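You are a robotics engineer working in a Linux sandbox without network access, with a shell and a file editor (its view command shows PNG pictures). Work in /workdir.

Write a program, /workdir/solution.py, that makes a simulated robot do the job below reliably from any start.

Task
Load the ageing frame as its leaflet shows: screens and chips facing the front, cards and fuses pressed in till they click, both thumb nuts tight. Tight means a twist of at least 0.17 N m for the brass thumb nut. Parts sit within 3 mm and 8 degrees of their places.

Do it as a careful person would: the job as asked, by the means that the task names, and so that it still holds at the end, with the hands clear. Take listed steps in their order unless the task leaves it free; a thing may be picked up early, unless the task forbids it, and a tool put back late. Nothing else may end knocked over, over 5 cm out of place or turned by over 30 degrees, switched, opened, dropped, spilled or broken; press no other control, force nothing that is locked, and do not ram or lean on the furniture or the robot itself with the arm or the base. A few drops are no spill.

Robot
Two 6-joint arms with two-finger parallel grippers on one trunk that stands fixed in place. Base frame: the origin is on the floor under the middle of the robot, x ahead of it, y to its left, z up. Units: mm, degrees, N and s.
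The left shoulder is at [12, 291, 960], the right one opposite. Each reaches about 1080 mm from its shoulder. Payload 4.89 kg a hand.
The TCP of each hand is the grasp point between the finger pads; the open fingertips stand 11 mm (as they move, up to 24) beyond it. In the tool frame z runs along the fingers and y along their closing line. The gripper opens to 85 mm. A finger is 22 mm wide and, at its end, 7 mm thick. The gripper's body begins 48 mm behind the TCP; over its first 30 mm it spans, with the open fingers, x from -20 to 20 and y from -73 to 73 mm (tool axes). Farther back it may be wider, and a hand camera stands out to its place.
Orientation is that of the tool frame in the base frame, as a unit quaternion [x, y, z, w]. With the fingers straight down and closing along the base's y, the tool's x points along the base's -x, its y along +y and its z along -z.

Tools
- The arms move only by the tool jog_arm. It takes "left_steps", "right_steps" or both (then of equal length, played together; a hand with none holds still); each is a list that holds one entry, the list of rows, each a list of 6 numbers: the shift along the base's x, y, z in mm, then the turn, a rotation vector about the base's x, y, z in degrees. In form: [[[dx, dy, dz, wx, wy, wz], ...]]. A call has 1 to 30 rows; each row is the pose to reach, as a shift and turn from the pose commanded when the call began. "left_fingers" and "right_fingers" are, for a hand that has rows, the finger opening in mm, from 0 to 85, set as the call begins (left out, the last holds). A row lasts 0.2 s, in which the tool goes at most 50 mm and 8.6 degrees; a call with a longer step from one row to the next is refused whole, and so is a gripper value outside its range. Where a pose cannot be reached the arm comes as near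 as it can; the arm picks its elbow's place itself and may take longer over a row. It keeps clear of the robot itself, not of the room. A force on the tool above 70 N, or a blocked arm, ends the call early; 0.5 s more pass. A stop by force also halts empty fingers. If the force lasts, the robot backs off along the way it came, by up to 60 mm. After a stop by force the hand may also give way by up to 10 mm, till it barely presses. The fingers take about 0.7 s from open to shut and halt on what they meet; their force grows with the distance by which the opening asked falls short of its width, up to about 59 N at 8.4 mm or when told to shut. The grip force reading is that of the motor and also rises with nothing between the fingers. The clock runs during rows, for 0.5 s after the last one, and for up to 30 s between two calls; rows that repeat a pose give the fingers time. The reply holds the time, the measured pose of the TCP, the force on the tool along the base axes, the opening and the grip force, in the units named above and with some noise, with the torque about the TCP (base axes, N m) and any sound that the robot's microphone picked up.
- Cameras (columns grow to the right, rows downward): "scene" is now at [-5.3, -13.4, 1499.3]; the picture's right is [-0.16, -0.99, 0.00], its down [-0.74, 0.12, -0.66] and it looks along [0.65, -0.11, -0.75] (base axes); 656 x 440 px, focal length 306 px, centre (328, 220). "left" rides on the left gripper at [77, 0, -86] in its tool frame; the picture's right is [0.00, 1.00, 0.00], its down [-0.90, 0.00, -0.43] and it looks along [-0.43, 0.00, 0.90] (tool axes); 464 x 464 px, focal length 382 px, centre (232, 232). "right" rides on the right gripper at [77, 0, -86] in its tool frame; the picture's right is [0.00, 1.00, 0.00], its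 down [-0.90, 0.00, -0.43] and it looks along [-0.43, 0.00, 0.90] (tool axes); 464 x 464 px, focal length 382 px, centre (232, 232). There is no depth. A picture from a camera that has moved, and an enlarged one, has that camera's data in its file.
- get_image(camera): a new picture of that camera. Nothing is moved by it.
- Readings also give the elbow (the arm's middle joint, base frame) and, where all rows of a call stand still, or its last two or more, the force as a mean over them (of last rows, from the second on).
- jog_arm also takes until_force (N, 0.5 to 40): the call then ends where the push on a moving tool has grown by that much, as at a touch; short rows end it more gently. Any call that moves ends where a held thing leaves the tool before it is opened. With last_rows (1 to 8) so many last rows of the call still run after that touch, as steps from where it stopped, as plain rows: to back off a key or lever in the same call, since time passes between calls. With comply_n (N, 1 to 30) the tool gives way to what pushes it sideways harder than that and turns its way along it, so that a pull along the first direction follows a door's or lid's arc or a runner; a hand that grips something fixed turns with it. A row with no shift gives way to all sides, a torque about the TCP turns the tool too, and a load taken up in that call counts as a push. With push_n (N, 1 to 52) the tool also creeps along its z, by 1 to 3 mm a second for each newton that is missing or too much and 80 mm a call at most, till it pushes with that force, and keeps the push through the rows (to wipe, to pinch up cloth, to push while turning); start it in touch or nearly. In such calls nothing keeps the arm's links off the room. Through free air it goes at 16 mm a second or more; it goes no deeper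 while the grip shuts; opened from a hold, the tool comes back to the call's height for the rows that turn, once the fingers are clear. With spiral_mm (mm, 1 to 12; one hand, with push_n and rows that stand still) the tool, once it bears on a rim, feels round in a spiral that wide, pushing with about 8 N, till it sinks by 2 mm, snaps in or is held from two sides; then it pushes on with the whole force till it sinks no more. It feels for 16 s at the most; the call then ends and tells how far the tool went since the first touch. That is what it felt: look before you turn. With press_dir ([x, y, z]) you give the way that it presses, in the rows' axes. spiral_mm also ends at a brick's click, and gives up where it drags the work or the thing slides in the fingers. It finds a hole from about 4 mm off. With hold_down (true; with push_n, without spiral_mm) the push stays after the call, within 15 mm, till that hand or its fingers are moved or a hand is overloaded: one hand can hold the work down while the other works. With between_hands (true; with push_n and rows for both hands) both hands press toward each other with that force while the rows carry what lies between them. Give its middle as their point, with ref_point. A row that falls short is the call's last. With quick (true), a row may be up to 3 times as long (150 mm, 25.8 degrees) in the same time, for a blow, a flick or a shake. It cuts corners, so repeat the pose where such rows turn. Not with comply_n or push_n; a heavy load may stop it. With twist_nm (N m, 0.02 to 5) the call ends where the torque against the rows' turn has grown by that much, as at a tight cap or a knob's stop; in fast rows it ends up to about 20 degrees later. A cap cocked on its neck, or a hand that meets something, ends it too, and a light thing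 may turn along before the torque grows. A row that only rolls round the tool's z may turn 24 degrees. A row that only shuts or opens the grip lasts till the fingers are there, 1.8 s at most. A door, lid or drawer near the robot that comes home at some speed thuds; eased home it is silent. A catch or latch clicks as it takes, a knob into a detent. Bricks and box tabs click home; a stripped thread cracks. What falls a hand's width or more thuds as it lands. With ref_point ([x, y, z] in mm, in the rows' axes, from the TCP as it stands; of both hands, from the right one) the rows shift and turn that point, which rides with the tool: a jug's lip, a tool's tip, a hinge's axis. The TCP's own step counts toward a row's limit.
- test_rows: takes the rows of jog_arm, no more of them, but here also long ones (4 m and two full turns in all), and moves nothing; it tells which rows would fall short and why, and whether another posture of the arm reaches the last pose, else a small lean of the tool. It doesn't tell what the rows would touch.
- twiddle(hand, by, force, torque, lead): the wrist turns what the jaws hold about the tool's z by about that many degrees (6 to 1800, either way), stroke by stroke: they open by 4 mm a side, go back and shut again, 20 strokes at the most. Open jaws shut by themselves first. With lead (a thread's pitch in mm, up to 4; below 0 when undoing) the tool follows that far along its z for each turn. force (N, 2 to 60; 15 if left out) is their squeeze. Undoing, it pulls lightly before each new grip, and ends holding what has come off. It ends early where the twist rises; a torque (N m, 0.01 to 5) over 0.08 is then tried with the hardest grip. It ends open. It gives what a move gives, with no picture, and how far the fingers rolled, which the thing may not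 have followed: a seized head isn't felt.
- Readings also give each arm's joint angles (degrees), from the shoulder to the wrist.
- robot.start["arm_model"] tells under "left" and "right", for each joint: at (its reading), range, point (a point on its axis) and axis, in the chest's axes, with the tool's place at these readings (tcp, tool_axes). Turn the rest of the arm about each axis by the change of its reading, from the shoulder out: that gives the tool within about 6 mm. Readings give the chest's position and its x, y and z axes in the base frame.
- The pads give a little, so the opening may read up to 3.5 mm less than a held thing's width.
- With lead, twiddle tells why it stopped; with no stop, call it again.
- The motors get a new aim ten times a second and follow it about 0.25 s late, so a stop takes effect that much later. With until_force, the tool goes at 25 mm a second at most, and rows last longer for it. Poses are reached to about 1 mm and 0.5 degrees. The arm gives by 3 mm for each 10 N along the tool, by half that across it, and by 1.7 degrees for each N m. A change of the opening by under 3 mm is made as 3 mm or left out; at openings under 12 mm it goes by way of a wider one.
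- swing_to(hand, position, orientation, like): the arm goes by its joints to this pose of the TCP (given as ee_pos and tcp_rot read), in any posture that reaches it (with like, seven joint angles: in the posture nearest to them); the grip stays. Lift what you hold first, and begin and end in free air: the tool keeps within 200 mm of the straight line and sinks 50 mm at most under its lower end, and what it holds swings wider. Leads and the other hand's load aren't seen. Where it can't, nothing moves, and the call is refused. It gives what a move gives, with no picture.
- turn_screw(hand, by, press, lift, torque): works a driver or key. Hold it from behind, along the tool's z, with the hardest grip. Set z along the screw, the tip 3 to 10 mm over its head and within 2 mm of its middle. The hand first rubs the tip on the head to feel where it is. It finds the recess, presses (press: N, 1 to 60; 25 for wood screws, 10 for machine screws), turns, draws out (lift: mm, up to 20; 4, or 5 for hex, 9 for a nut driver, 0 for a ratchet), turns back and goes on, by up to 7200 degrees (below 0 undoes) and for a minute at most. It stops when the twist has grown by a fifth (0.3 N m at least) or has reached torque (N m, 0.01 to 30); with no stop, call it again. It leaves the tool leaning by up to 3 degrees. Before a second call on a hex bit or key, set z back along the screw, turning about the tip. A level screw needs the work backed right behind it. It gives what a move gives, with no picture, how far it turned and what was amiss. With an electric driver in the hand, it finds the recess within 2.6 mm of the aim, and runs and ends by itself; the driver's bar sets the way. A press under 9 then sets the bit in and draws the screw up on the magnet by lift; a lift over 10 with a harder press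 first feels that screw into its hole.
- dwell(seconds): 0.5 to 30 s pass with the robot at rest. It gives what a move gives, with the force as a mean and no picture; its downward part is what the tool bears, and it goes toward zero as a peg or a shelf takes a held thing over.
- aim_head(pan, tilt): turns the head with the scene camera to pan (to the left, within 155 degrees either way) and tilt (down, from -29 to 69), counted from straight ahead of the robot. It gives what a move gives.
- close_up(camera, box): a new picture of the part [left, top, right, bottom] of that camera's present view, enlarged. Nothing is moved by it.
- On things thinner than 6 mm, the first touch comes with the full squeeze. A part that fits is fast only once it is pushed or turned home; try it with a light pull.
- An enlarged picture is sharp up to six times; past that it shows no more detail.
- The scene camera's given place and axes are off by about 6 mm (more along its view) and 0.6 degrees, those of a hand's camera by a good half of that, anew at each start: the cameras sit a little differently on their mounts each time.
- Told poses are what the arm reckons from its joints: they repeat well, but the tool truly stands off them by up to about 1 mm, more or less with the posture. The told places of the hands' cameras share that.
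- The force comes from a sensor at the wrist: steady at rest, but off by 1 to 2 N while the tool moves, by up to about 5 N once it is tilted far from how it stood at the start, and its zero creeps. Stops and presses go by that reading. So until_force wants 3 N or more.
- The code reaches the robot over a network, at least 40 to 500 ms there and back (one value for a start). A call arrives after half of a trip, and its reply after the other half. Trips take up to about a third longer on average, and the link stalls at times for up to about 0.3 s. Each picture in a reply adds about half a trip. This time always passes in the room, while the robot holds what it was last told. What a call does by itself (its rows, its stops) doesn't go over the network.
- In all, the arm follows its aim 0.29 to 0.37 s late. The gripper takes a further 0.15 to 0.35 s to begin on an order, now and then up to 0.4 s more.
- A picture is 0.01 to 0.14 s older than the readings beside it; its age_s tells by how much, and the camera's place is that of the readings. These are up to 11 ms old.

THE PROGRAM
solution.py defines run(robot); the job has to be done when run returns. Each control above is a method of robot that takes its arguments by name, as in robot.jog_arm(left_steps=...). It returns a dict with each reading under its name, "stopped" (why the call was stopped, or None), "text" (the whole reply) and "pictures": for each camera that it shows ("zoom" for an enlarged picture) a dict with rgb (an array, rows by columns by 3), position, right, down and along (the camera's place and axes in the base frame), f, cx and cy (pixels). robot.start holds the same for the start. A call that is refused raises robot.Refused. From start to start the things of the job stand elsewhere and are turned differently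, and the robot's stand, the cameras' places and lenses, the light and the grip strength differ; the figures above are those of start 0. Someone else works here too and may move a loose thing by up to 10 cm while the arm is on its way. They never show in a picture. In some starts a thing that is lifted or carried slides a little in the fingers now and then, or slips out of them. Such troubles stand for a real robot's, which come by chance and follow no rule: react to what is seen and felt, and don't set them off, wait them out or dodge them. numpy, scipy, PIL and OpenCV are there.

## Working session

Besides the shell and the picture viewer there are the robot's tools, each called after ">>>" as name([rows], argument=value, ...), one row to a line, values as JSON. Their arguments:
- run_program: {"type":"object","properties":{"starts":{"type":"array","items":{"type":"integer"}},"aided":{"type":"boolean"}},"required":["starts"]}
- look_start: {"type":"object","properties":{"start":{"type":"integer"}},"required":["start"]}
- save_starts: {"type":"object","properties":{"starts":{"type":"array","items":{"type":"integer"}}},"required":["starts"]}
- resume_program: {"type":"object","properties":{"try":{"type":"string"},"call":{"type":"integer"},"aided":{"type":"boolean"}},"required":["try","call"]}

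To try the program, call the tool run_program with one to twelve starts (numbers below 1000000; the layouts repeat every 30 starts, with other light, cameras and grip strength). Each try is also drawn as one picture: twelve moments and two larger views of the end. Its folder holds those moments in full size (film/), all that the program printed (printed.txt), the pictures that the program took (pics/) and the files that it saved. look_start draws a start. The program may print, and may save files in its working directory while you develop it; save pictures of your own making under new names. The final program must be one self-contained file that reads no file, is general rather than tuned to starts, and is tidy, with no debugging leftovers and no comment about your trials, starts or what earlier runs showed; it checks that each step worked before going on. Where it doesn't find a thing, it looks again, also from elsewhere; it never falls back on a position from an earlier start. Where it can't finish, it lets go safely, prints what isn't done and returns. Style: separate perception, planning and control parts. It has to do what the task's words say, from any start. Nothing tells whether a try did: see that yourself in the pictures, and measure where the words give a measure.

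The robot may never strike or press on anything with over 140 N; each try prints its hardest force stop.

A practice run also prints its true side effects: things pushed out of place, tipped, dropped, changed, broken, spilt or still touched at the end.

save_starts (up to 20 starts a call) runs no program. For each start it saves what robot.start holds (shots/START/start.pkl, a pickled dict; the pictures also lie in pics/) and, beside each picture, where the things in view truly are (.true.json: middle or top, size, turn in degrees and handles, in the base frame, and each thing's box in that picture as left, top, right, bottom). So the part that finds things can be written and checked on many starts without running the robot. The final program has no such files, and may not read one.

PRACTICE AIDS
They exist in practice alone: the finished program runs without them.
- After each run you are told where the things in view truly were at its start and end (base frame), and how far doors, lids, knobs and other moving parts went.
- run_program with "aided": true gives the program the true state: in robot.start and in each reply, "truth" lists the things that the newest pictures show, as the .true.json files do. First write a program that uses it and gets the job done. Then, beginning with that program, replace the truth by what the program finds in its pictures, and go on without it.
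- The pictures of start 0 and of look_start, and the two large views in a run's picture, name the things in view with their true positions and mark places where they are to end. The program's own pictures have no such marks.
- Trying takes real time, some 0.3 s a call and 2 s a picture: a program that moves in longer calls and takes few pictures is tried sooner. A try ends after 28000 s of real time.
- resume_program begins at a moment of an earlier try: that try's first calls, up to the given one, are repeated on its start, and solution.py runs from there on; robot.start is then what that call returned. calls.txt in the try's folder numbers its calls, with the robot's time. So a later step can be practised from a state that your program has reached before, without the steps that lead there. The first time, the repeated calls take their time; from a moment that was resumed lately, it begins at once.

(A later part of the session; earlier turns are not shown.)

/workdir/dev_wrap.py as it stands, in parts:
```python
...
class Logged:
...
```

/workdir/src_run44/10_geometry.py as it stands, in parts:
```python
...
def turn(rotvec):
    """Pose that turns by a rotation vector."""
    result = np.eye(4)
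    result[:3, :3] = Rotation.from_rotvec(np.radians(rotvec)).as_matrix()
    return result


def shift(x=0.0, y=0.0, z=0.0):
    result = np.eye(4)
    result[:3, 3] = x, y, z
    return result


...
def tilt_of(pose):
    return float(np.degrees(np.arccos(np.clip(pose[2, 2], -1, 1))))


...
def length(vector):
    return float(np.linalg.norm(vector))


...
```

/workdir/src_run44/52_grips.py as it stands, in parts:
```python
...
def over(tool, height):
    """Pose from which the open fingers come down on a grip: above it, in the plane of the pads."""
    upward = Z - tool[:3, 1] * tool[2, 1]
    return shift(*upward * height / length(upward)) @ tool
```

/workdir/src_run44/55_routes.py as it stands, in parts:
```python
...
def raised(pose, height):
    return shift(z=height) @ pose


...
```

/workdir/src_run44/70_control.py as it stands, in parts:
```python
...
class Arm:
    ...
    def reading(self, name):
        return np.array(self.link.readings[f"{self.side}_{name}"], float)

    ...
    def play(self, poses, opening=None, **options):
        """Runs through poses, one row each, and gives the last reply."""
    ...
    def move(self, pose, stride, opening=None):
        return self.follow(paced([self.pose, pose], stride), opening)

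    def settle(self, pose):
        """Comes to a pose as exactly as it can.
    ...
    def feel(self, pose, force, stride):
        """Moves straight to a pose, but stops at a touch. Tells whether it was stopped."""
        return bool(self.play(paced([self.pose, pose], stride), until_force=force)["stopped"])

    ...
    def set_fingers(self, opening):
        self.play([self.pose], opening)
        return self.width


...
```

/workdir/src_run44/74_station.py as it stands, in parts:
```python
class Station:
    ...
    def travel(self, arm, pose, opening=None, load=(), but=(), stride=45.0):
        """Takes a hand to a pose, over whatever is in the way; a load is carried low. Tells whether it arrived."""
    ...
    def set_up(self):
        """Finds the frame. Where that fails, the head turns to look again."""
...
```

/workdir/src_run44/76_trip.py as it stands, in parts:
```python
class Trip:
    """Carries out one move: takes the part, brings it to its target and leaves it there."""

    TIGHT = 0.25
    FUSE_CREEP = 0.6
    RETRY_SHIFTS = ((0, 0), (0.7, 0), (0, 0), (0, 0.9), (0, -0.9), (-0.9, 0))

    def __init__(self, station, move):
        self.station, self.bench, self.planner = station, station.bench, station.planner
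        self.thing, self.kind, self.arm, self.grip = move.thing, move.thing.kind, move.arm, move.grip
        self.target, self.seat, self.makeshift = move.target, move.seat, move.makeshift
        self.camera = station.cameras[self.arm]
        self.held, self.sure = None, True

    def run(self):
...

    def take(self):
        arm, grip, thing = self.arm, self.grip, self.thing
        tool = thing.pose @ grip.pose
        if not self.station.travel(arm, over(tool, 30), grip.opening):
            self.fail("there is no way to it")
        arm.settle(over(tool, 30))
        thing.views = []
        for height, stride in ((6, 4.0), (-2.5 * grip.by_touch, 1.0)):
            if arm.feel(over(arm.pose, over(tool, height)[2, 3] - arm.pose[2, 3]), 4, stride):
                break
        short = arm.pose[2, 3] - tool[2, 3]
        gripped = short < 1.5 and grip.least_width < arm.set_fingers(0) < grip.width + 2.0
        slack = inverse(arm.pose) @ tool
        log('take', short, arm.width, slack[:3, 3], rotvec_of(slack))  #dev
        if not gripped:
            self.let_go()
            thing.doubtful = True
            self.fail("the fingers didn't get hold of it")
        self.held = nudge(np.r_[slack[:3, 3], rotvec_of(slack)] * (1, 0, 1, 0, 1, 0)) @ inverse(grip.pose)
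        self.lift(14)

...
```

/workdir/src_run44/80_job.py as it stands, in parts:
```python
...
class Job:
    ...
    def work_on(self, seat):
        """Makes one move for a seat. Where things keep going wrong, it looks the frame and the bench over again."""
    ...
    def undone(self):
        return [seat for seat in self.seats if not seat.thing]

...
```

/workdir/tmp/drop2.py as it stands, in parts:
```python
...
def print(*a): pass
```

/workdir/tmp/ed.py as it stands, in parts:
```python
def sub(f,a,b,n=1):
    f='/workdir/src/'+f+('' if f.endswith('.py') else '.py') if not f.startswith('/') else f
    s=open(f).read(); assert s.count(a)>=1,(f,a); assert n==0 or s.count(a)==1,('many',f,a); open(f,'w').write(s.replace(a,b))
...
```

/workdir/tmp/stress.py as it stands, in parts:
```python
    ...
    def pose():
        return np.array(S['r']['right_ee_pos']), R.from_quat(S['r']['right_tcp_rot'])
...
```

>>> run_program(starts=[0,30,60,90,120,360,3,33,63,93,123,423], aided=true)

```text
start 0: the program ran to its end; ended at 1944 s after 1244 calls; force stops 0; side effects: none; picture: runs/056_start0/film.png
truly, at the start (base frame, mm): brown module cradle middle [517.0, -243.0, 766.0], turned 160.0 degrees; burn-in display middle [423.0, -120.0, 774.0], turned -45.0 degrees; brown module cradle middle [563.0, 57.0, 766.0], turned -47.0 degrees; burn-in display middle [447.0, -96.0, 774.0], turned -45.0 degrees; brown module cradle middle [671.0, 185.0, 766.0], turned 90.0 degrees; burn-in display middle [471.0, -72.0, 774.0], turned -45.0 degrees; brown module cradle middle [643.0, 98.0, 766.0], turned -47.0 degrees; burn-in display middle [495.0, -48.0, 774.0], turned -45.0 degrees; red clamp bar middle [767.0, -87.0, 744.0], turned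 -46.0 degrees; purple blade fuse middle [693.0, -394.0, 743.0], turned 154.0 degrees; green driver card middle [848.0, -323.0, 766.0], turned -45.0 degrees; purple blade fuse middle [779.0, -467.0, 743.0], turned -172.0 degrees; green driver card middle [872.0, -299.0, 766.0], turned -45.0 degrees; purple blade fuse middle [757.0, -383.0, 747.0], turned -42.0 degrees; green driver card middle [920.0, -251.0, 766.0], turned -45.0 degrees; purple blade fuse middle [800.0, -353.0, 755.0], turned -45.0 degrees
truly, at the end (base frame, mm): brown module cradle middle [517.0, -243.0, 766.0], turned 160.0 degrees; burn-in display middle [423.0, -120.0, 774.0], turned -45.0 degrees; brown module cradle middle [563.0, 57.0, 766.0], turned -47.0 degrees; burn-in display middle [447.0, -96.0, 774.0], turned -45.0 degrees; brown module cradle middle [671.0, 185.0, 766.0], turned 90.0 degrees; burn-in display middle [471.0, -72.0, 774.0], turned -45.0 degrees; brown module cradle middle [643.0, 98.0, 766.0], turned -47.0 degrees; burn-in display middle [495.0, -48.0, 774.0], turned -45.0 degrees; red clamp bar middle [767.0, -87.0, 744.0], turned -46.0 degrees; green driver card middle [848.0, -323.0, 766.0], turned -45.0 degrees; purple blade fuse middle [876.0, -377.0, 743.0], turned -30.0 degrees; green driver card middle [872.0, -299.0, 766.0], turned -45.0 degrees; green driver card middle [920.0, -251.0, 766.0], turned -45.0 degrees; purple blade fuse middle [800.0, -353.0, 755.0], turned -45.0 degrees; green driver card middle [944.0, -227.0, 766.0], turned -45.0 degrees; blue pattern card middle [896.0, -275.0, 766.0], turned -45.0 degrees
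{'lift': [240, 0]}

start 30: the program ran to its end; ended at 1930 s after 1274 calls; force stops 0; side effects: none; picture: runs/056_start30/film.png
truly, at the start (base frame, mm): brown module cradle middle [517.0, -243.0, 766.0], turned 160.0 degrees; burn-in display middle [423.0, -120.0, 774.0], turned -45.0 degrees; brown module cradle middle [563.0, 57.0, 766.0], turned -47.0 degrees; burn-in display middle [447.0, -96.0, 774.0], turned -45.0 degrees; brown module cradle middle [671.0, 185.0, 766.0], turned 90.0 degrees; burn-in display middle [471.0, -72.0, 774.0], turned -45.0 degrees; brown module cradle middle [643.0, 98.0, 766.0], turned -47.0 degrees; burn-in display middle [495.0, -48.0, 774.0], turned -45.0 degrees; red clamp bar middle [767.0, -87.0, 744.0], turned -46.0 degrees; purple blade fuse middle [693.0, -394.0, 743.0], turned 154.0 degrees; green driver card middle [848.0, -323.0, 766.0], turned -45.0 degrees; purple blade fuse middle [779.0, -467.0, 743.0], turned -172.0 degrees; green driver card middle [872.0, -299.0, 766.0], turned -45.0 degrees; purple blade fuse middle [757.0, -383.0, 747.0], turned -42.0 degrees; green driver card middle [920.0, -251.0, 766.0], turned -45.0 degrees; purple blade fuse middle [800.0, -353.0, 755.0], turned -45.0 degrees
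truly, at the end (base frame, mm): brown module cradle middle [517.0, -243.0, 766.0], turned 160.0 degrees; burn-in display middle [423.0, -120.0, 774.0], turned -45.0 degrees; brown module cradle middle [563.0, 57.0, 766.0], turned -47.0 degrees; burn-in display middle [447.0, -96.0, 774.0], turned -45.0 degrees; brown module cradle middle [671.0, 185.0, 766.0], turned 90.0 degrees; burn-in display middle [471.0, -72.0, 774.0], turned -45.0 degrees; brown module cradle middle [643.0, 98.0, 766.0], turned -47.0 degrees; burn-in display middle [495.0, -48.0, 774.0], turned -45.0 degrees; red clamp bar middle [767.0, -87.0, 744.0], turned -46.0 degrees; green driver card middle [848.0, -323.0, 766.0], turned -45.0 degrees; purple blade fuse middle [778.0, -464.0, 743.0], turned -179.0 degrees; green driver card middle [872.0, -299.0, 766.0], turned -45.0 degrees; purple blade fuse middle [757.0, -383.0, 747.0], turned -42.0 degrees; green driver card middle [920.0, -251.0, 766.0], turned -45.0 degrees; green driver card middle [944.0, -227.0, 766.0], turned -45.0 degrees; blue pattern card middle [896.0, -275.0, 766.0], turned -45.0 degrees
{'lift': [248, 0]}

start 60: the program ran to its end; ended at 1931 s after 1344 calls; force stops 0; side effects: none; picture: runs/056_start60/film.png
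truly, at the start (base frame, mm): brown module cradle middle [517.0, -243.0, 766.0], turned 160.0 degrees; burn-in display middle [423.0, -120.0, 774.0], turned -45.0 degrees; brown module cradle middle [563.0, 57.0, 766.0], turned -47.0 degrees; burn-in display middle [447.0, -96.0, 774.0], turned -45.0 degrees; brown module cradle middle [671.0, 185.0, 766.0], turned 90.0 degrees; burn-in display middle [471.0, -72.0, 774.0], turned -45.0 degrees; brown module cradle middle [643.0, 98.0, 766.0], turned -47.0 degrees; burn-in display middle [495.0, -48.0, 774.0], turned -45.0 degrees; red clamp bar middle [767.0, -87.0, 744.0], turned -46.0 degrees; purple blade fuse middle [693.0, -394.0, 743.0], turned 154.0 degrees; green driver card middle [848.0, -323.0, 766.0], turned -45.0 degrees; purple blade fuse middle [779.0, -467.0, 743.0], turned -172.0 degrees; green driver card middle [872.0, -299.0, 766.0], turned -45.0 degrees; purple blade fuse middle [757.0, -383.0, 747.0], turned -42.0 degrees; green driver card middle [920.0, -251.0, 766.0], turned -45.0 degrees; purple blade fuse middle [800.0, -353.0, 755.0], turned -45.0 degrees
truly, at the end (base frame, mm): brown module cradle middle [517.0, -243.0, 766.0], turned 160.0 degrees; burn-in display middle [423.0, -120.0, 774.0], turned -45.0 degrees; brown module cradle middle [563.0, 57.0, 766.0], turned -47.0 degrees; burn-in display middle [447.0, -96.0, 774.0], turned -45.0 degrees; brown module cradle middle [671.0, 185.0, 766.0], turned 90.0 degrees; burn-in display middle [471.0, -72.0, 774.0], turned -45.0 degrees; brown module cradle middle [643.0, 98.0, 766.0], turned -47.0 degrees; burn-in display middle [495.0, -48.0, 774.0], turned -45.0 degrees; red clamp bar middle [767.0, -87.0, 744.0], turned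 -46.0 degrees; green driver card middle [848.0, -323.0, 766.0], turned -45.0 degrees; purple blade fuse middle [779.0, -466.0, 743.0], turned -169.0 degrees; green driver card middle [872.0, -299.0, 766.0], turned -45.0 degrees; purple blade fuse middle [757.0, -383.0, 747.0], turned -42.0 degrees; green driver card middle [920.0, -251.0, 766.0], turned -45.0 degrees; green driver card middle [944.0, -227.0, 766.0], turned -45.0 degrees; blue pattern card middle [896.0, -275.0, 766.0], turned -45.0 degrees
{'lift': [262, 0]}

start 90: the program ran to its end; ended at 1931 s after 1284 calls; force stops 0; side effects: none; picture: runs/056_start90/film.png
truly, at the start (base frame, mm): brown module cradle middle [517.0, -243.0, 766.0], turned 160.0 degrees; burn-in display middle [423.0, -120.0, 774.0], turned -45.0 degrees; brown module cradle middle [563.0, 57.0, 766.0], turned -47.0 degrees; burn-in display middle [447.0, -96.0, 774.0], turned -45.0 degrees; brown module cradle middle [671.0, 185.0, 766.0], turned 90.0 degrees; burn-in display middle [471.0, -72.0, 774.0], turned -45.0 degrees; brown module cradle middle [643.0, 98.0, 766.0], turned -47.0 degrees; burn-in display middle [495.0, -48.0, 774.0], turned -45.0 degrees; red clamp bar middle [767.0, -87.0, 744.0], turned -46.0 degrees; purple blade fuse middle [693.0, -394.0, 743.0], turned 154.0 degrees; green driver card middle [848.0, -323.0, 766.0], turned -45.0 degrees; purple blade fuse middle [779.0, -467.0, 743.0], turned -172.0 degrees; green driver card middle [872.0, -299.0, 766.0], turned -45.0 degrees; purple blade fuse middle [757.0, -383.0, 747.0], turned -42.0 degrees; green driver card middle [920.0, -251.0, 766.0], turned -45.0 degrees; purple blade fuse middle [800.0, -353.0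, 755.0], turned -45.0 degrees
truly, at the end (base frame, mm): brown module cradle middle [517.0, -243.0, 766.0], turned 160.0 degrees; burn-in display middle [423.0, -120.0, 774.0], turned -45.0 degrees; brown module cradle middle [563.0, 57.0, 766.0], turned -47.0 degrees; burn-in display middle [447.0, -96.0, 774.0], turned -45.0 degrees; brown module cradle middle [671.0, 185.0, 766.0], turned 90.0 degrees; burn-in display middle [471.0, -72.0, 774.0], turned -45.0 degrees; brown module cradle middle [643.0, 98.0, 766.0], turned -47.0 degrees; burn-in display middle [495.0, -48.0, 774.0], turned -45.0 degrees; red clamp bar middle [767.0, -87.0, 744.0], turned -46.0 degrees; green driver card middle [848.0, -323.0, 766.0], turned -45.0 degrees; purple blade fuse middle [776.0, -464.0, 743.0], turned -174.0 degrees; green driver card middle [872.0, -299.0, 766.0], turned -45.0 degrees; purple blade fuse middle [757.0, -383.0, 747.0], turned -42.0 degrees; green driver card middle [920.0, -251.0, 766.0], turned -45.0 degrees; green driver card middle [944.0, -227.0, 766.0], turned -45.0 degrees; blue pattern card middle [896.0, -275.0, 766.0], turned -45.0 degrees
{'lift': [250, 0]}

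start 120: the program ran to its end; ended at 1938 s after 1164 calls; force stops 0; side effects: none; picture: runs/056_start120/film.png
truly, at the start (base frame, mm): brown module cradle middle [517.0, -243.0, 766.0], turned 160.0 degrees; burn-in display middle [423.0, -120.0, 774.0], turned -45.0 degrees; brown module cradle middle [563.0, 57.0, 766.0], turned -47.0 degrees; burn-in display middle [447.0, -96.0, 774.0], turned -45.0 degrees; brown module cradle middle [671.0, 185.0, 766.0], turned 90.0 degrees; burn-in display middle [471.0, -72.0, 774.0], turned -45.0 degrees; brown module cradle middle [643.0, 98.0, 766.0], turned -47.0 degrees; burn-in display middle [495.0, -48.0, 774.0], turned -45.0 degrees; red clamp bar middle [767.0, -87.0, 744.0], turned -46.0 degrees; purple blade fuse middle [693.0, -394.0, 743.0], turned 154.0 degrees; green driver card middle [848.0, -323.0, 766.0], turned -45.0 degrees; purple blade fuse middle [779.0, -467.0, 743.0], turned -172.0 degrees; green driver card middle [872.0, -299.0, 766.0], turned -45.0 degrees; purple blade fuse middle [757.0, -383.0, 747.0], turned -42.0 degrees; green driver card middle [920.0, -251.0, 766.0], turned -45.0 degrees; purple blade fuse middle [800.0, -353.0, 755.0], turned -45.0 degrees
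truly, at the end (base frame, mm): brown module cradle middle [517.0, -243.0, 766.0], turned 160.0 degrees; burn-in display middle [423.0, -120.0, 774.0], turned -45.0 degrees; brown module cradle middle [563.0, 57.0, 766.0], turned -47.0 degrees; burn-in display middle [447.0, -96.0, 774.0], turned -45.0 degrees; brown module cradle middle [671.0, 185.0, 766.0], turned 90.0 degrees; burn-in display middle [471.0, -72.0, 774.0], turned -45.0 degrees; brown module cradle middle [643.0, 98.0, 766.0], turned -47.0 degrees; burn-in display middle [495.0, -48.0, 774.0], turned -45.0 degrees; red clamp bar middle [767.0, -87.0, 744.0], turned -46.0 degrees; green driver card middle [848.0, -323.0, 766.0], turned -45.0 degrees; purple blade fuse middle [784.0, -471.0, 743.0], turned -174.0 degrees; green driver card middle [872.0, -299.0, 766.0], turned -45.0 degrees; purple blade fuse middle [757.0, -383.0, 747.0], turned -42.0 degrees; green driver card middle [920.0, -251.0, 766.0], turned -45.0 degrees; green driver card middle [944.0, -227.0, 766.0], turned -45.0 degrees; blue pattern card middle [896.0, -275.0, 766.0], turned -45.0 degrees
{'lift': [227, 0]}

start 360: the program ran to its end; ended at 1912 s after 1259 calls; force stops 0; side effects: none; picture: runs/056_start360/film.png
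truly, at the start (base frame, mm): brown module cradle middle [517.0, -243.0, 766.0], turned 160.0 degrees; burn-in display middle [423.0, -120.0, 774.0], turned -45.0 degrees; brown module cradle middle [563.0, 57.0, 766.0], turned -47.0 degrees; burn-in display middle [447.0, -96.0, 774.0], turned -45.0 degrees; brown module cradle middle [671.0, 185.0, 766.0], turned 90.0 degrees; burn-in display middle [471.0, -72.0, 774.0], turned -45.0 degrees; brown module cradle middle [643.0, 98.0, 766.0], turned -47.0 degrees; burn-in display middle [495.0, -48.0, 774.0], turned -45.0 degrees; red clamp bar middle [767.0, -87.0, 744.0], turned -46.0 degrees; purple blade fuse middle [693.0, -394.0, 743.0], turned 154.0 degrees; green driver card middle [848.0, -323.0, 766.0], turned -45.0 degrees; purple blade fuse middle [779.0, -467.0, 743.0], turned -172.0 degrees; green driver card middle [872.0, -299.0, 766.0], turned -45.0 degrees; purple blade fuse middle [757.0, -383.0, 747.0], turned -42.0 degrees; green driver card middle [920.0, -251.0, 766.0], turned -45.0 degrees; purple blade fuse middle [800.0, -353.0, 755.0], turned -45.0 degrees
truly, at the end (base frame, mm): brown module cradle middle [517.0, -243.0, 766.0], turned 160.0 degrees; burn-in display middle [423.0, -120.0, 774.0], turned -45.0 degrees; brown module cradle middle [563.0, 57.0, 766.0], turned -47.0 degrees; burn-in display middle [447.0, -96.0, 774.0], turned -45.0 degrees; brown module cradle middle [671.0, 185.0, 766.0], turned 90.0 degrees; burn-in display middle [471.0, -72.0, 774.0], turned -45.0 degrees; brown module cradle middle [643.0, 98.0, 766.0], turned -47.0 degrees; burn-in display middle [495.0, -48.0, 774.0], turned -45.0 degrees; red clamp bar middle [767.0, -87.0, 744.0], turned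 -46.0 degrees; purple blade fuse middle [693.0, -394.0, 743.0], turned 154.0 degrees; green driver card middle [848.0, -323.0, 766.0], turned -45.0 degrees; purple blade fuse middle [777.0, -468.0, 743.0], turned -168.0 degrees; green driver card middle [872.0, -299.0, 766.0], turned -45.0 degrees; purple blade fuse middle [757.0, -383.0, 747.0], turned -42.0 degrees; green driver card middle [920.0, -251.0, 766.0], turned -45.0 degrees; green driver card middle [944.0, -227.0, 766.0], turned -45.0 degrees
{'lift': [245, 0]}

start 3: the program ran to its end; ended at 1894 s after 1274 calls; force stops 0; side effects: none; picture: runs/056_start3/film.png
truly, at the start (base frame, mm): brown module cradle middle [531.0, 3.0, 766.0], turned 135.0 degrees; burn-in display middle [423.0, -120.0, 774.0], turned -45.0 degrees; brown module cradle middle [576.0, 42.0, 766.0], turned 138.0 degrees; burn-in display middle [447.0, -96.0, 774.0], turned -45.0 degrees; brown module cradle middle [395.0, -37.0, 766.0], turned 36.0 degrees; burn-in display middle [471.0, -72.0, 774.0], turned -45.0 degrees; brown module cradle middle [610.0, 126.0, 766.0], turned -58.0 degrees; burn-in display middle [495.0, -48.0, 774.0], turned -45.0 degrees; red clamp bar middle [773.0, -39.0, 744.0], turned 139.0 degrees; purple blade fuse middle [728.0, -425.0, 755.0], turned -45.0 degrees; green driver card middle [848.0, -323.0, 766.0], turned -45.0 degrees; purple blade fuse middle [784.0, -460.0, 743.0], turned 64.0 degrees; green driver card middle [872.0, -299.0, 766.0], turned -45.0 degrees; purple blade fuse middle [781.0, -402.0, 745.0], turned 169.0 degrees; green driver card middle [920.0, -251.0, 766.0], turned -45.0 degrees; purple blade fuse middle [800.0, -353.0, 755.0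], turned -45.0 degrees
truly, at the end (base frame, mm): brown module cradle middle [531.0, 3.0, 766.0], turned 135.0 degrees; burn-in display middle [423.0, -120.0, 774.0], turned -45.0 degrees; brown module cradle middle [576.0, 42.0, 766.0], turned 138.0 degrees; burn-in display middle [447.0, -96.0, 774.0], turned -45.0 degrees; brown module cradle middle [395.0, -37.0, 766.0], turned 36.0 degrees; burn-in display middle [471.0, -72.0, 774.0], turned -45.0 degrees; brown module cradle middle [610.0, 126.0, 766.0], turned -58.0 degrees; burn-in display middle [495.0, -48.0, 774.0], turned -45.0 degrees; red clamp bar middle [773.0, -39.0, 744.0], turned 139.0 degrees; purple blade fuse middle [728.0, -425.0, 755.0], turned -45.0 degrees; green driver card middle [848.0, -323.0, 766.0], turned -45.0 degrees; purple blade fuse middle [782.0, -454.0, 743.0], turned 63.0 degrees; green driver card middle [872.0, -299.0, 766.0], turned -45.0 degrees; purple blade fuse middle [781.0, -402.0, 745.0], turned 169.0 degrees; green driver card middle [920.0, -251.0, 766.0], turned -45.0 degrees; green driver card middle [944.0, -227.0, 766.0], turned -45.0 degrees
{'lift': [248, 0]}

start 33: the program ran to its end; ended at 1925 s after 1294 calls; force stops 0; side effects: none; picture: runs/056_start33/film.png
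truly, at the start (base frame, mm): brown module cradle middle [531.0, 3.0, 766.0], turned 135.0 degrees; burn-in display middle [423.0, -120.0, 774.0], turned -45.0 degrees; brown module cradle middle [576.0, 42.0, 766.0], turned 138.0 degrees; burn-in display middle [447.0, -96.0, 774.0], turned -45.0 degrees; brown module cradle middle [395.0, -37.0, 766.0], turned 36.0 degrees; burn-in display middle [471.0, -72.0, 774.0], turned -45.0 degrees; brown module cradle middle [610.0, 126.0, 766.0], turned -58.0 degrees; burn-in display middle [495.0, -48.0, 774.0], turned -45.0 degrees; red clamp bar middle [773.0, -39.0, 744.0], turned 139.0 degrees; purple blade fuse middle [728.0, -425.0, 755.0], turned -45.0 degrees; green driver card middle [848.0, -323.0, 766.0], turned -45.0 degrees; purple blade fuse middle [784.0, -460.0, 743.0], turned 64.0 degrees; green driver card middle [872.0, -299.0, 766.0], turned -45.0 degrees; purple blade fuse middle [781.0, -402.0, 745.0], turned 169.0 degrees; green driver card middle [920.0, -251.0, 766.0], turned -45.0 degrees; purple blade fuse middle [800.0, -353.0, 755.0], turned -45.0 degrees
truly, at the end (base frame, mm): brown module cradle middle [531.0, 3.0, 766.0], turned 135.0 degrees; burn-in display middle [423.0, -120.0, 774.0], turned -45.0 degrees; brown module cradle middle [576.0, 42.0, 766.0], turned 138.0 degrees; burn-in display middle [447.0, -96.0, 774.0], turned -45.0 degrees; brown module cradle middle [395.0, -37.0, 766.0], turned 36.0 degrees; burn-in display middle [471.0, -72.0, 774.0], turned -45.0 degrees; brown module cradle middle [610.0, 126.0, 766.0], turned -58.0 degrees; burn-in display middle [495.0, -48.0, 774.0], turned -45.0 degrees; red clamp bar middle [773.0, -39.0, 744.0], turned 139.0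 degrees; purple blade fuse middle [728.0, -425.0, 755.0], turned -45.0 degrees; green driver card middle [848.0, -323.0, 766.0], turned -45.0 degrees; purple blade fuse middle [781.0, -458.0, 743.0], turned 62.0 degrees; green driver card middle [872.0, -299.0, 766.0], turned -45.0 degrees; purple blade fuse middle [781.0, -402.0, 745.0], turned 169.0 degrees; green driver card middle [920.0, -251.0, 766.0], turned -45.0 degrees; green driver card middle [944.0, -227.0, 766.0], turned -45.0 degrees
{'lift': [252, 0]}

start 63: the program ran to its end; ended at 1936 s after 1134 calls; force stops 0; side effects: none; picture: runs/056_start63/film.png
truly, at the start (base frame, mm): brown module cradle middle [531.0, 3.0, 766.0], turned 134.0 degrees; burn-in display middle [423.0, -120.0, 774.0], turned -45.0 degrees; brown module cradle middle [576.0, 42.0, 766.0], turned 138.0 degrees; burn-in display middle [447.0, -96.0, 774.0], turned -45.0 degrees; brown module cradle middle [395.0, -37.0, 766.0], turned 36.0 degrees; burn-in display middle [471.0, -72.0, 774.0], turned -45.0 degrees; brown module cradle middle [610.0, 126.0, 766.0], turned -58.0 degrees; burn-in display middle [495.0, -48.0, 774.0], turned -45.0 degrees; red clamp bar middle [773.0, -39.0, 744.0], turned 139.0 degrees; purple blade fuse middle [728.0, -425.0, 755.0], turned -45.0 degrees; green driver card middle [848.0, -323.0, 766.0], turned -45.0 degrees; purple blade fuse middle [784.0, -460.0, 743.0], turned 64.0 degrees; green driver card middle [872.0, -299.0, 766.0], turned -45.0 degrees; purple blade fuse middle [781.0, -402.0, 745.0], turned 169.0 degrees; green driver card middle [920.0, -251.0, 766.0], turned -45.0 degrees; purple blade fuse middle [800.0, -353.0, 755.0],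 turned -45.0 degrees
truly, at the end (base frame, mm): brown module cradle middle [531.0, 3.0, 766.0], turned 134.0 degrees; burn-in display middle [423.0, -120.0, 774.0], turned -45.0 degrees; brown module cradle middle [576.0, 42.0, 766.0], turned 138.0 degrees; burn-in display middle [447.0, -96.0, 774.0], turned -45.0 degrees; brown module cradle middle [395.0, -37.0, 766.0], turned 36.0 degrees; burn-in display middle [471.0, -72.0, 774.0], turned -45.0 degrees; brown module cradle middle [610.0, 126.0, 766.0], turned -58.0 degrees; burn-in display middle [495.0, -48.0, 774.0], turned -45.0 degrees; red clamp bar middle [773.0, -39.0, 744.0], turned 139.0 degrees; purple blade fuse middle [728.0, -425.0, 755.0], turned -45.0 degrees; green driver card middle [848.0, -323.0, 766.0], turned -45.0 degrees; purple blade fuse middle [782.0, -461.0, 743.0], turned 62.0 degrees; green driver card middle [872.0, -299.0, 766.0], turned -45.0 degrees; purple blade fuse middle [781.0, -402.0, 745.0], turned 169.0 degrees; green driver card middle [920.0, -251.0, 766.0], turned -45.0 degrees; green driver card middle [944.0, -227.0, 766.0], turned -45.0 degrees
{'lift': [221, 0]}

start 93: the program ran to its end; ended at 1962 s after 1159 calls; force stops 0; side effects: none; picture: runs/056_start93/film.png
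truly, at the start (base frame, mm): brown module cradle middle [531.0, 3.0, 766.0], turned 134.0 degrees; burn-in display middle [423.0, -120.0, 774.0], turned -45.0 degrees; brown module cradle middle [576.0, 42.0, 766.0], turned 138.0 degrees; burn-in display middle [447.0, -96.0, 774.0], turned -45.0 degrees; brown module cradle middle [395.0, -37.0, 766.0], turned 36.0 degrees; burn-in display middle [471.0, -72.0, 774.0], turned -45.0 degrees; brown module cradle middle [610.0, 126.0, 766.0], turned -58.0 degrees; burn-in display middle [495.0, -48.0, 774.0], turned -45.0 degrees; red clamp bar middle [773.0, -39.0, 744.0], turned 139.0 degrees; purple blade fuse middle [728.0, -425.0, 755.0], turned -45.0 degrees; green driver card middle [848.0, -323.0, 766.0], turned -45.0 degrees; purple blade fuse middle [784.0, -460.0, 743.0], turned 64.0 degrees; green driver card middle [872.0, -299.0, 766.0], turned -45.0 degrees; purple blade fuse middle [781.0, -402.0, 745.0], turned 169.0 degrees; green driver card middle [920.0, -251.0, 766.0], turned -45.0 degrees; purple blade fuse middle [800.0, -353.0, 755.0], turned -45.0 degrees
truly, at the end (base frame, mm): brown module cradle middle [531.0, 3.0, 766.0], turned 134.0 degrees; burn-in display middle [423.0, -120.0, 774.0], turned -45.0 degrees; brown module cradle middle [576.0, 42.0, 766.0], turned 138.0 degrees; burn-in display middle [447.0, -96.0, 774.0], turned -45.0 degrees; brown module cradle middle [395.0, -37.0, 766.0], turned 36.0 degrees; burn-in display middle [471.0, -72.0, 774.0], turned -45.0 degrees; brown module cradle middle [610.0, 126.0, 766.0], turned -58.0 degrees; burn-in display middle [495.0, -48.0, 774.0], turned -45.0 degrees; red clamp bar middle [773.0, -39.0, 744.0], turned 139.0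 degrees; purple blade fuse middle [728.0, -425.0, 755.0], turned -45.0 degrees; green driver card middle [848.0, -323.0, 766.0], turned -45.0 degrees; purple blade fuse middle [785.0, -456.0, 743.0], turned 65.0 degrees; green driver card middle [872.0, -299.0, 766.0], turned -45.0 degrees; purple blade fuse middle [781.0, -402.0, 745.0], turned 169.0 degrees; green driver card middle [920.0, -251.0, 766.0], turned -45.0 degrees; green driver card middle [944.0, -227.0, 766.0], turned -45.0 degrees
{'lift': [226, 0]}

start 123: the program ran to its end; ended at 1958 s after 1114 calls; force stops 0; side effects: none; picture: runs/056_start123/film.png
truly, at the start (base frame, mm): brown module cradle middle [531.0, 3.0, 766.0], turned 134.0 degrees; burn-in display middle [423.0, -120.0, 774.0], turned -45.0 degrees; brown module cradle middle [576.0, 42.0, 766.0], turned 138.0 degrees; burn-in display middle [447.0, -96.0, 774.0], turned -45.0 degrees; brown module cradle middle [395.0, -37.0, 766.0], turned 36.0 degrees; burn-in display middle [471.0, -72.0, 774.0], turned -45.0 degrees; brown module cradle middle [610.0, 126.0, 766.0], turned -58.0 degrees; burn-in display middle [495.0, -48.0, 774.0], turned -45.0 degrees; red clamp bar middle [773.0, -39.0, 744.0], turned 139.0 degrees; purple blade fuse middle [728.0, -425.0, 755.0], turned -45.0 degrees; green driver card middle [848.0, -323.0, 766.0], turned -45.0 degrees; purple blade fuse middle [784.0, -460.0, 743.0], turned 64.0 degrees; green driver card middle [872.0, -299.0, 766.0], turned -45.0 degrees; purple blade fuse middle [781.0, -402.0, 745.0], turned 169.0 degrees; green driver card middle [920.0, -251.0, 766.0], turned -45.0 degrees; purple blade fuse middle [800.0, -353.0, 755.0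], turned -45.0 degrees
truly, at the end (base frame, mm): brown module cradle middle [531.0, 3.0, 766.0], turned 134.0 degrees; burn-in display middle [423.0, -120.0, 774.0], turned -45.0 degrees; brown module cradle middle [576.0, 42.0, 766.0], turned 138.0 degrees; burn-in display middle [447.0, -96.0, 774.0], turned -45.0 degrees; brown module cradle middle [395.0, -37.0, 766.0], turned 36.0 degrees; burn-in display middle [471.0, -72.0, 774.0], turned -45.0 degrees; brown module cradle middle [610.0, 126.0, 766.0], turned -58.0 degrees; burn-in display middle [495.0, -48.0, 774.0], turned -45.0 degrees; red clamp bar middle [773.0, -39.0, 744.0], turned 139.0 degrees; purple blade fuse middle [728.0, -425.0, 755.0], turned -45.0 degrees; purple blade fuse middle [782.0, -462.0, 743.0], turned 59.0 degrees; purple blade fuse middle [781.0, -402.0, 745.0], turned 169.0 degrees; green driver card middle [920.0, -251.0, 766.0], turned -45.0 degrees; green driver card middle [944.0, -227.0, 766.0], turned -45.0 degrees; blue pattern card middle [896.0, -275.0, 766.0], turned -45.0 degrees; brass thumb nut middle [519.0, -253.0, 747.0], turned -30.0 degrees
{'lift': [217, 0]}

start 423: the program ran to its end; ended at 1913 s after 1339 calls; force stops 0; side effects: none; picture: runs/056_start423/film.png
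truly, at the start (base frame, mm): brown module cradle middle [531.0, 3.0, 766.0], turned 135.0 degrees; burn-in display middle [423.0, -120.0, 774.0], turned -45.0 degrees; brown module cradle middle [576.0, 42.0, 766.0], turned 138.0 degrees; burn-in display middle [447.0, -96.0, 774.0], turned -45.0 degrees; brown module cradle middle [395.0, -37.0, 766.0], turned 36.0 degrees; burn-in display middle [471.0, -72.0, 774.0], turned -45.0 degrees; brown module cradle middle [610.0, 126.0, 766.0], turned -58.0 degrees; burn-in display middle [495.0, -48.0, 774.0], turned -45.0 degrees; red clamp bar middle [773.0, -39.0, 744.0], turned 139.0 degrees; purple blade fuse middle [728.0, -425.0, 755.0], turned -45.0 degrees; green driver card middle [848.0, -323.0, 766.0], turned -45.0 degrees; purple blade fuse middle [784.0, -460.0, 743.0], turned 64.0 degrees; green driver card middle [872.0, -299.0, 766.0], turned -45.0 degrees; purple blade fuse middle [781.0, -402.0, 745.0], turned 169.0 degrees; green driver card middle [920.0, -251.0, 766.0], turned -45.0 degrees; purple blade fuse middle [800.0, -353.0, 755.0], turned -45.0 degrees
truly, at the end (base frame, mm): brown module cradle middle [531.0, 3.0, 766.0], turned 135.0 degrees; burn-in display middle [423.0, -120.0, 774.0], turned -45.0 degrees; brown module cradle middle [576.0, 42.0, 766.0], turned 138.0 degrees; burn-in display middle [447.0, -96.0, 774.0], turned -45.0 degrees; brown module cradle middle [395.0, -37.0, 766.0], turned 36.0 degrees; burn-in display middle [471.0, -72.0, 774.0], turned -45.0 degrees; brown module cradle middle [610.0, 126.0, 766.0], turned -58.0 degrees; burn-in display middle [495.0, -48.0, 774.0], turned -45.0 degrees; red clamp bar middle [773.0, -39.0, 744.0], turned 139.0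 degrees; purple blade fuse middle [728.0, -425.0, 755.0], turned -45.0 degrees; green driver card middle [848.0, -323.0, 766.0], turned -45.0 degrees; purple blade fuse middle [776.0, -461.0, 743.0], turned 60.0 degrees; green driver card middle [872.0, -299.0, 766.0], turned -45.0 degrees; purple blade fuse middle [781.0, -402.0, 745.0], turned 169.0 degrees; green driver card middle [920.0, -251.0, 766.0], turned -45.0 degrees; green driver card middle [944.0, -227.0, 766.0], turned -45.0 degrees
{'lift': [261, 0]}
```

```bash
cd /workdir; cat runs/056_*/stress.txt | awk '{n++; if($10>18&&$10<20&&$4<765) v++; else bad++} END{print n, "valid", v, "other", bad}'; grep -H -v "w 1[89]\." runs/056_*/stress.txt | cut -c1-110 | head; cat runs/056_*/stress.txt | sort -k8 -n -r | head -4 | cut -c1-70; cat runs/056_*/stress.txt | awk '{d=sprintf("%.1f",$12-$4); c[d]++} END{for(k in c) printf "dz%s:%d ", k,c[k]; print ""}'
grep -n "by_touch" src/*.py
```

```text
2897 valid 2876 other 21
runs/056_start0/stress.txt:0 lift z 764.3 F0 1.0 m 0.3 w 0.0 z1 765.2 [-1.44  1.66  0.32] None
runs/056_start0/stress.txt:206 lift z 764.0 F0 0.5 m 0.7 w 0.0 z1 765.0 [ 0.86 -0.58 -0.53] None
106 lift z 763.7 F0 5.0 m 4.2 w 18.9 z1 764.0 [ 0.21 -2.27 -0.65] None
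78 lift z 763.6 F0 4.0 m 4.1 w 19.3 z1 764.0 [-0.8   2.68  0.87] None
210 lift z 764.0 F0 3.7 m 3.7 w 18.8 z1 764.3 [-0.41  2.93 -0.84] None
14 lift z 763.8 F0 3.9 m 3.3 w 18.9 z1 764.1 [ 1.79  0.75 -0.57] None
dz0.4:2 dz0.5:3 dz1.0:607 dz0.6:5 dz1.1:756 dz0.7:45 dz1.2:490 dz1.3:301 dz0.8:164 dz1.4:102 dz0.9:374 dz1.5:35 dz1.6:4 dz0.2:1 dz0.3:8 
src/52_grips.py:6:    before the fingers close. With by_touch, the fingertips feel for the surface that the part lies on.
src/52_grips.py:10:    def __init__(self, point, spin, lean, bite, width, play=5.0, cost=0.0, aside=0.0, by_touch=False, sideways=False,
src/52_grips.py:14:        self.width, self.opening, self.cost, self.by_touch = width, width + 2 * play, cost, by_touch
src/52_grips.py:16:        self.label = (tuple(point), spin, lean, play, 'touch' * by_touch, 'sideways' * sideways, roll)  #dev
src/52_grips.py:22:    by_touch = True
src/57_planner.py:30:        tool = raised(pose @ grip.pose, 0.5 * grip.by_touch)
src/76_trip.py:45:        pose = raised(self.thing.pose, 0.4 * self.grip.by_touch)
src/76_trip.py:56:        for height, stride in ((6, 4.0), (-2.5 * grip.by_touch, 1.0)):
```

```bash
cd /workdir && python3 - <<'E'
import sys; sys.path.insert(0,'tmp')
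from ed import sub
sub('76_trip.py','''    FUSE_CREEP = 0.6
''','''    FUSE_CREEP = 0.6
    TIP_ROOM = 1.2
''')
sub('76_trip.py','''    def take(self):
        arm, grip''','''    def take(self):
        """Grips the part and lifts it. Fingertips that have touched down rise a little first, so as not to jam."""
        arm, grip''')
sub('76_trip.py','''        for height, stride in ((6, 4.0), (-2.5 * grip.by_touch, 1.0)):
            if arm.feel(over(arm.pose, over(tool, height)[2, 3] - arm.pose[2, 3]), 4, stride):
                break
        short = arm.pose[2, 3] - tool[2, 3]
''','''        touched = any(arm.feel(over(arm.pose, over(tool, height)[2, 3] - arm.pose[2, 3]), 4, stride)
                      for height, stride in ((6, 4.0), (-2.5 * grip.by_touch, 1.0)))
        short = arm.pose[2, 3] - tool[2, 3]
        if touched:
            arm.move(raised(arm.pose, self.TIP_ROOM), 3)
''')
E
cat > tmp/stress2.py <<'E'
_take = Trip.take
class Done(Exception): pass
def take(self):
    arm, grip = self.arm, self.grip
    tool = self.thing.pose @ grip.pose
    lean = 180 - tilt_of(tool)
    if not (self.kind is FUSE and grip.by_touch and isinstance(grip, Grip) and lean > 20): return _take(self)
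    rng = np.random.default_rng(int(self.station.link.robot.start['pictures']['scene']['rgb'].sum()))
    self.station.travel(arm, over(tool, 30), grip.opening); arm.settle(over(tool, 30))
    centre = self.thing.middle; out = open('stress.txt', 'w'); t0 = time.time(); stats = {}
    for k in range(2000):
        if time.time() - t0 > 1300: break
        variant = 'lift' if k % 3 == 0 else 'direct'
        u = rng.uniform((-2, -1, -0.9), (2, 1, 0.9)); side = tool[:3, 1]; fwd = np.cross(side, Z)
        aim = shift(*centre + u[1] * fwd + u[2] * side) @ turn(Z * u[0]) @ shift(*-centre) @ tool
        arm.move(raised(aim, 3.5 + rng.uniform()), 8)
        arm.feel(raised(arm.pose, aim[2, 3] - 2.5 - arm.pose[2, 3]), 4, 1.0); z0 = arm.pose[2, 3]; f0 = arm.reading('ft_force')[2]
        if variant == 'lift': arm.move(raised(arm.pose, 1.2), 3)
        r = arm.play([arm.pose], 0); w = arm.width
        out.write(f"{k} {variant} z {z0:.1f} F0 {f0} m {length(r[arm.side + '_mean force']):.1f} w {w} z1 {arm.pose[2, 3]:.1f} {u.round(2)} {r['stopped']}\n"); out.flush()
        s = stats.setdefault(variant, [0, 0]); s[0] += 1; s[1] += bool(r['stopped'])
        arm.set_fingers(grip.opening)
        if r['stopped'] or not 18 < w < 20: break
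    print(round(lean), stats, w); raise Done
Trip.take = take
def run(robot):
    job = Job(Logged(robot)); job.seats = [s for s in job.seats if s.kind is FUSE]
    job.station.review = lambda seats: None
    try: job.station.set_up()
    except Trouble: return
    try:
        while job.undone(): job.work_on(job.undone()[0])
    except (Done, Trouble) as e: print(type(e).__name__)
E
python3 build.py tmp/stress2.py
grep -n "def tilt_of" -A3 src/10_geometry.py; sed -n 200,210p runs/056_start0/stress.txt | cut -c1-80
```

```text
2751 lines
76:def tilt_of(pose):
77-    return float(np.degrees(np.arccos(np.clip(pose[2, 2], -1, 1))))
78-
79-
199 lift z 764.0 F0 0.8 m 0.6 w 19.2 z1 765.0 [ 1.07 -0.57  0.85] None
200 lift z 764.3 F0 1.2 m 0.5 w 19.2 z1 765.0 [ 1.79  2.05 -0.85] None
201 lift z 764.1 F0 0.9 m 0.6 w 19.2 z1 765.2 [ 1.91 -2.52  0.46] None
202 lift z 764.2 F0 0.4 m 0.3 w 19.2 z1 765.1 [-0.55 -1.59  0.27] None
203 lift z 764.3 F0 0.5 m 0.7 w 19.2 z1 765.1 [-0.78 -0.08 -0.4 ] None
204 lift z 764.0 F0 1.0 m 0.4 w 18.7 z1 765.1 [-0.71  2.19  0.71] None
205 lift z 764.0 F0 0.6 m 0.8 w 19.2 z1 765.2 [-0.99  1.01  0.2 ] None
206 lift z 764.0 F0 0.5 m 0.7 w 0.0 z1 765.0 [ 0.86 -0.58 -0.53] None
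207 lift z 764.0 F0 1.4 m 1.1 w 18.7 z1 765.1 [ 0.49 -1.65 -0.34] None
208 lift z 764.0 F0 0.7 m 1.0 w 19.2 z1 765.3 [-0.2  -2.76  0.12] None
209 lift z 764.0 F0 0.8 m 1.2 w 19.2 z1 765.4 [ 1.79  0.04 -0.68] None
```

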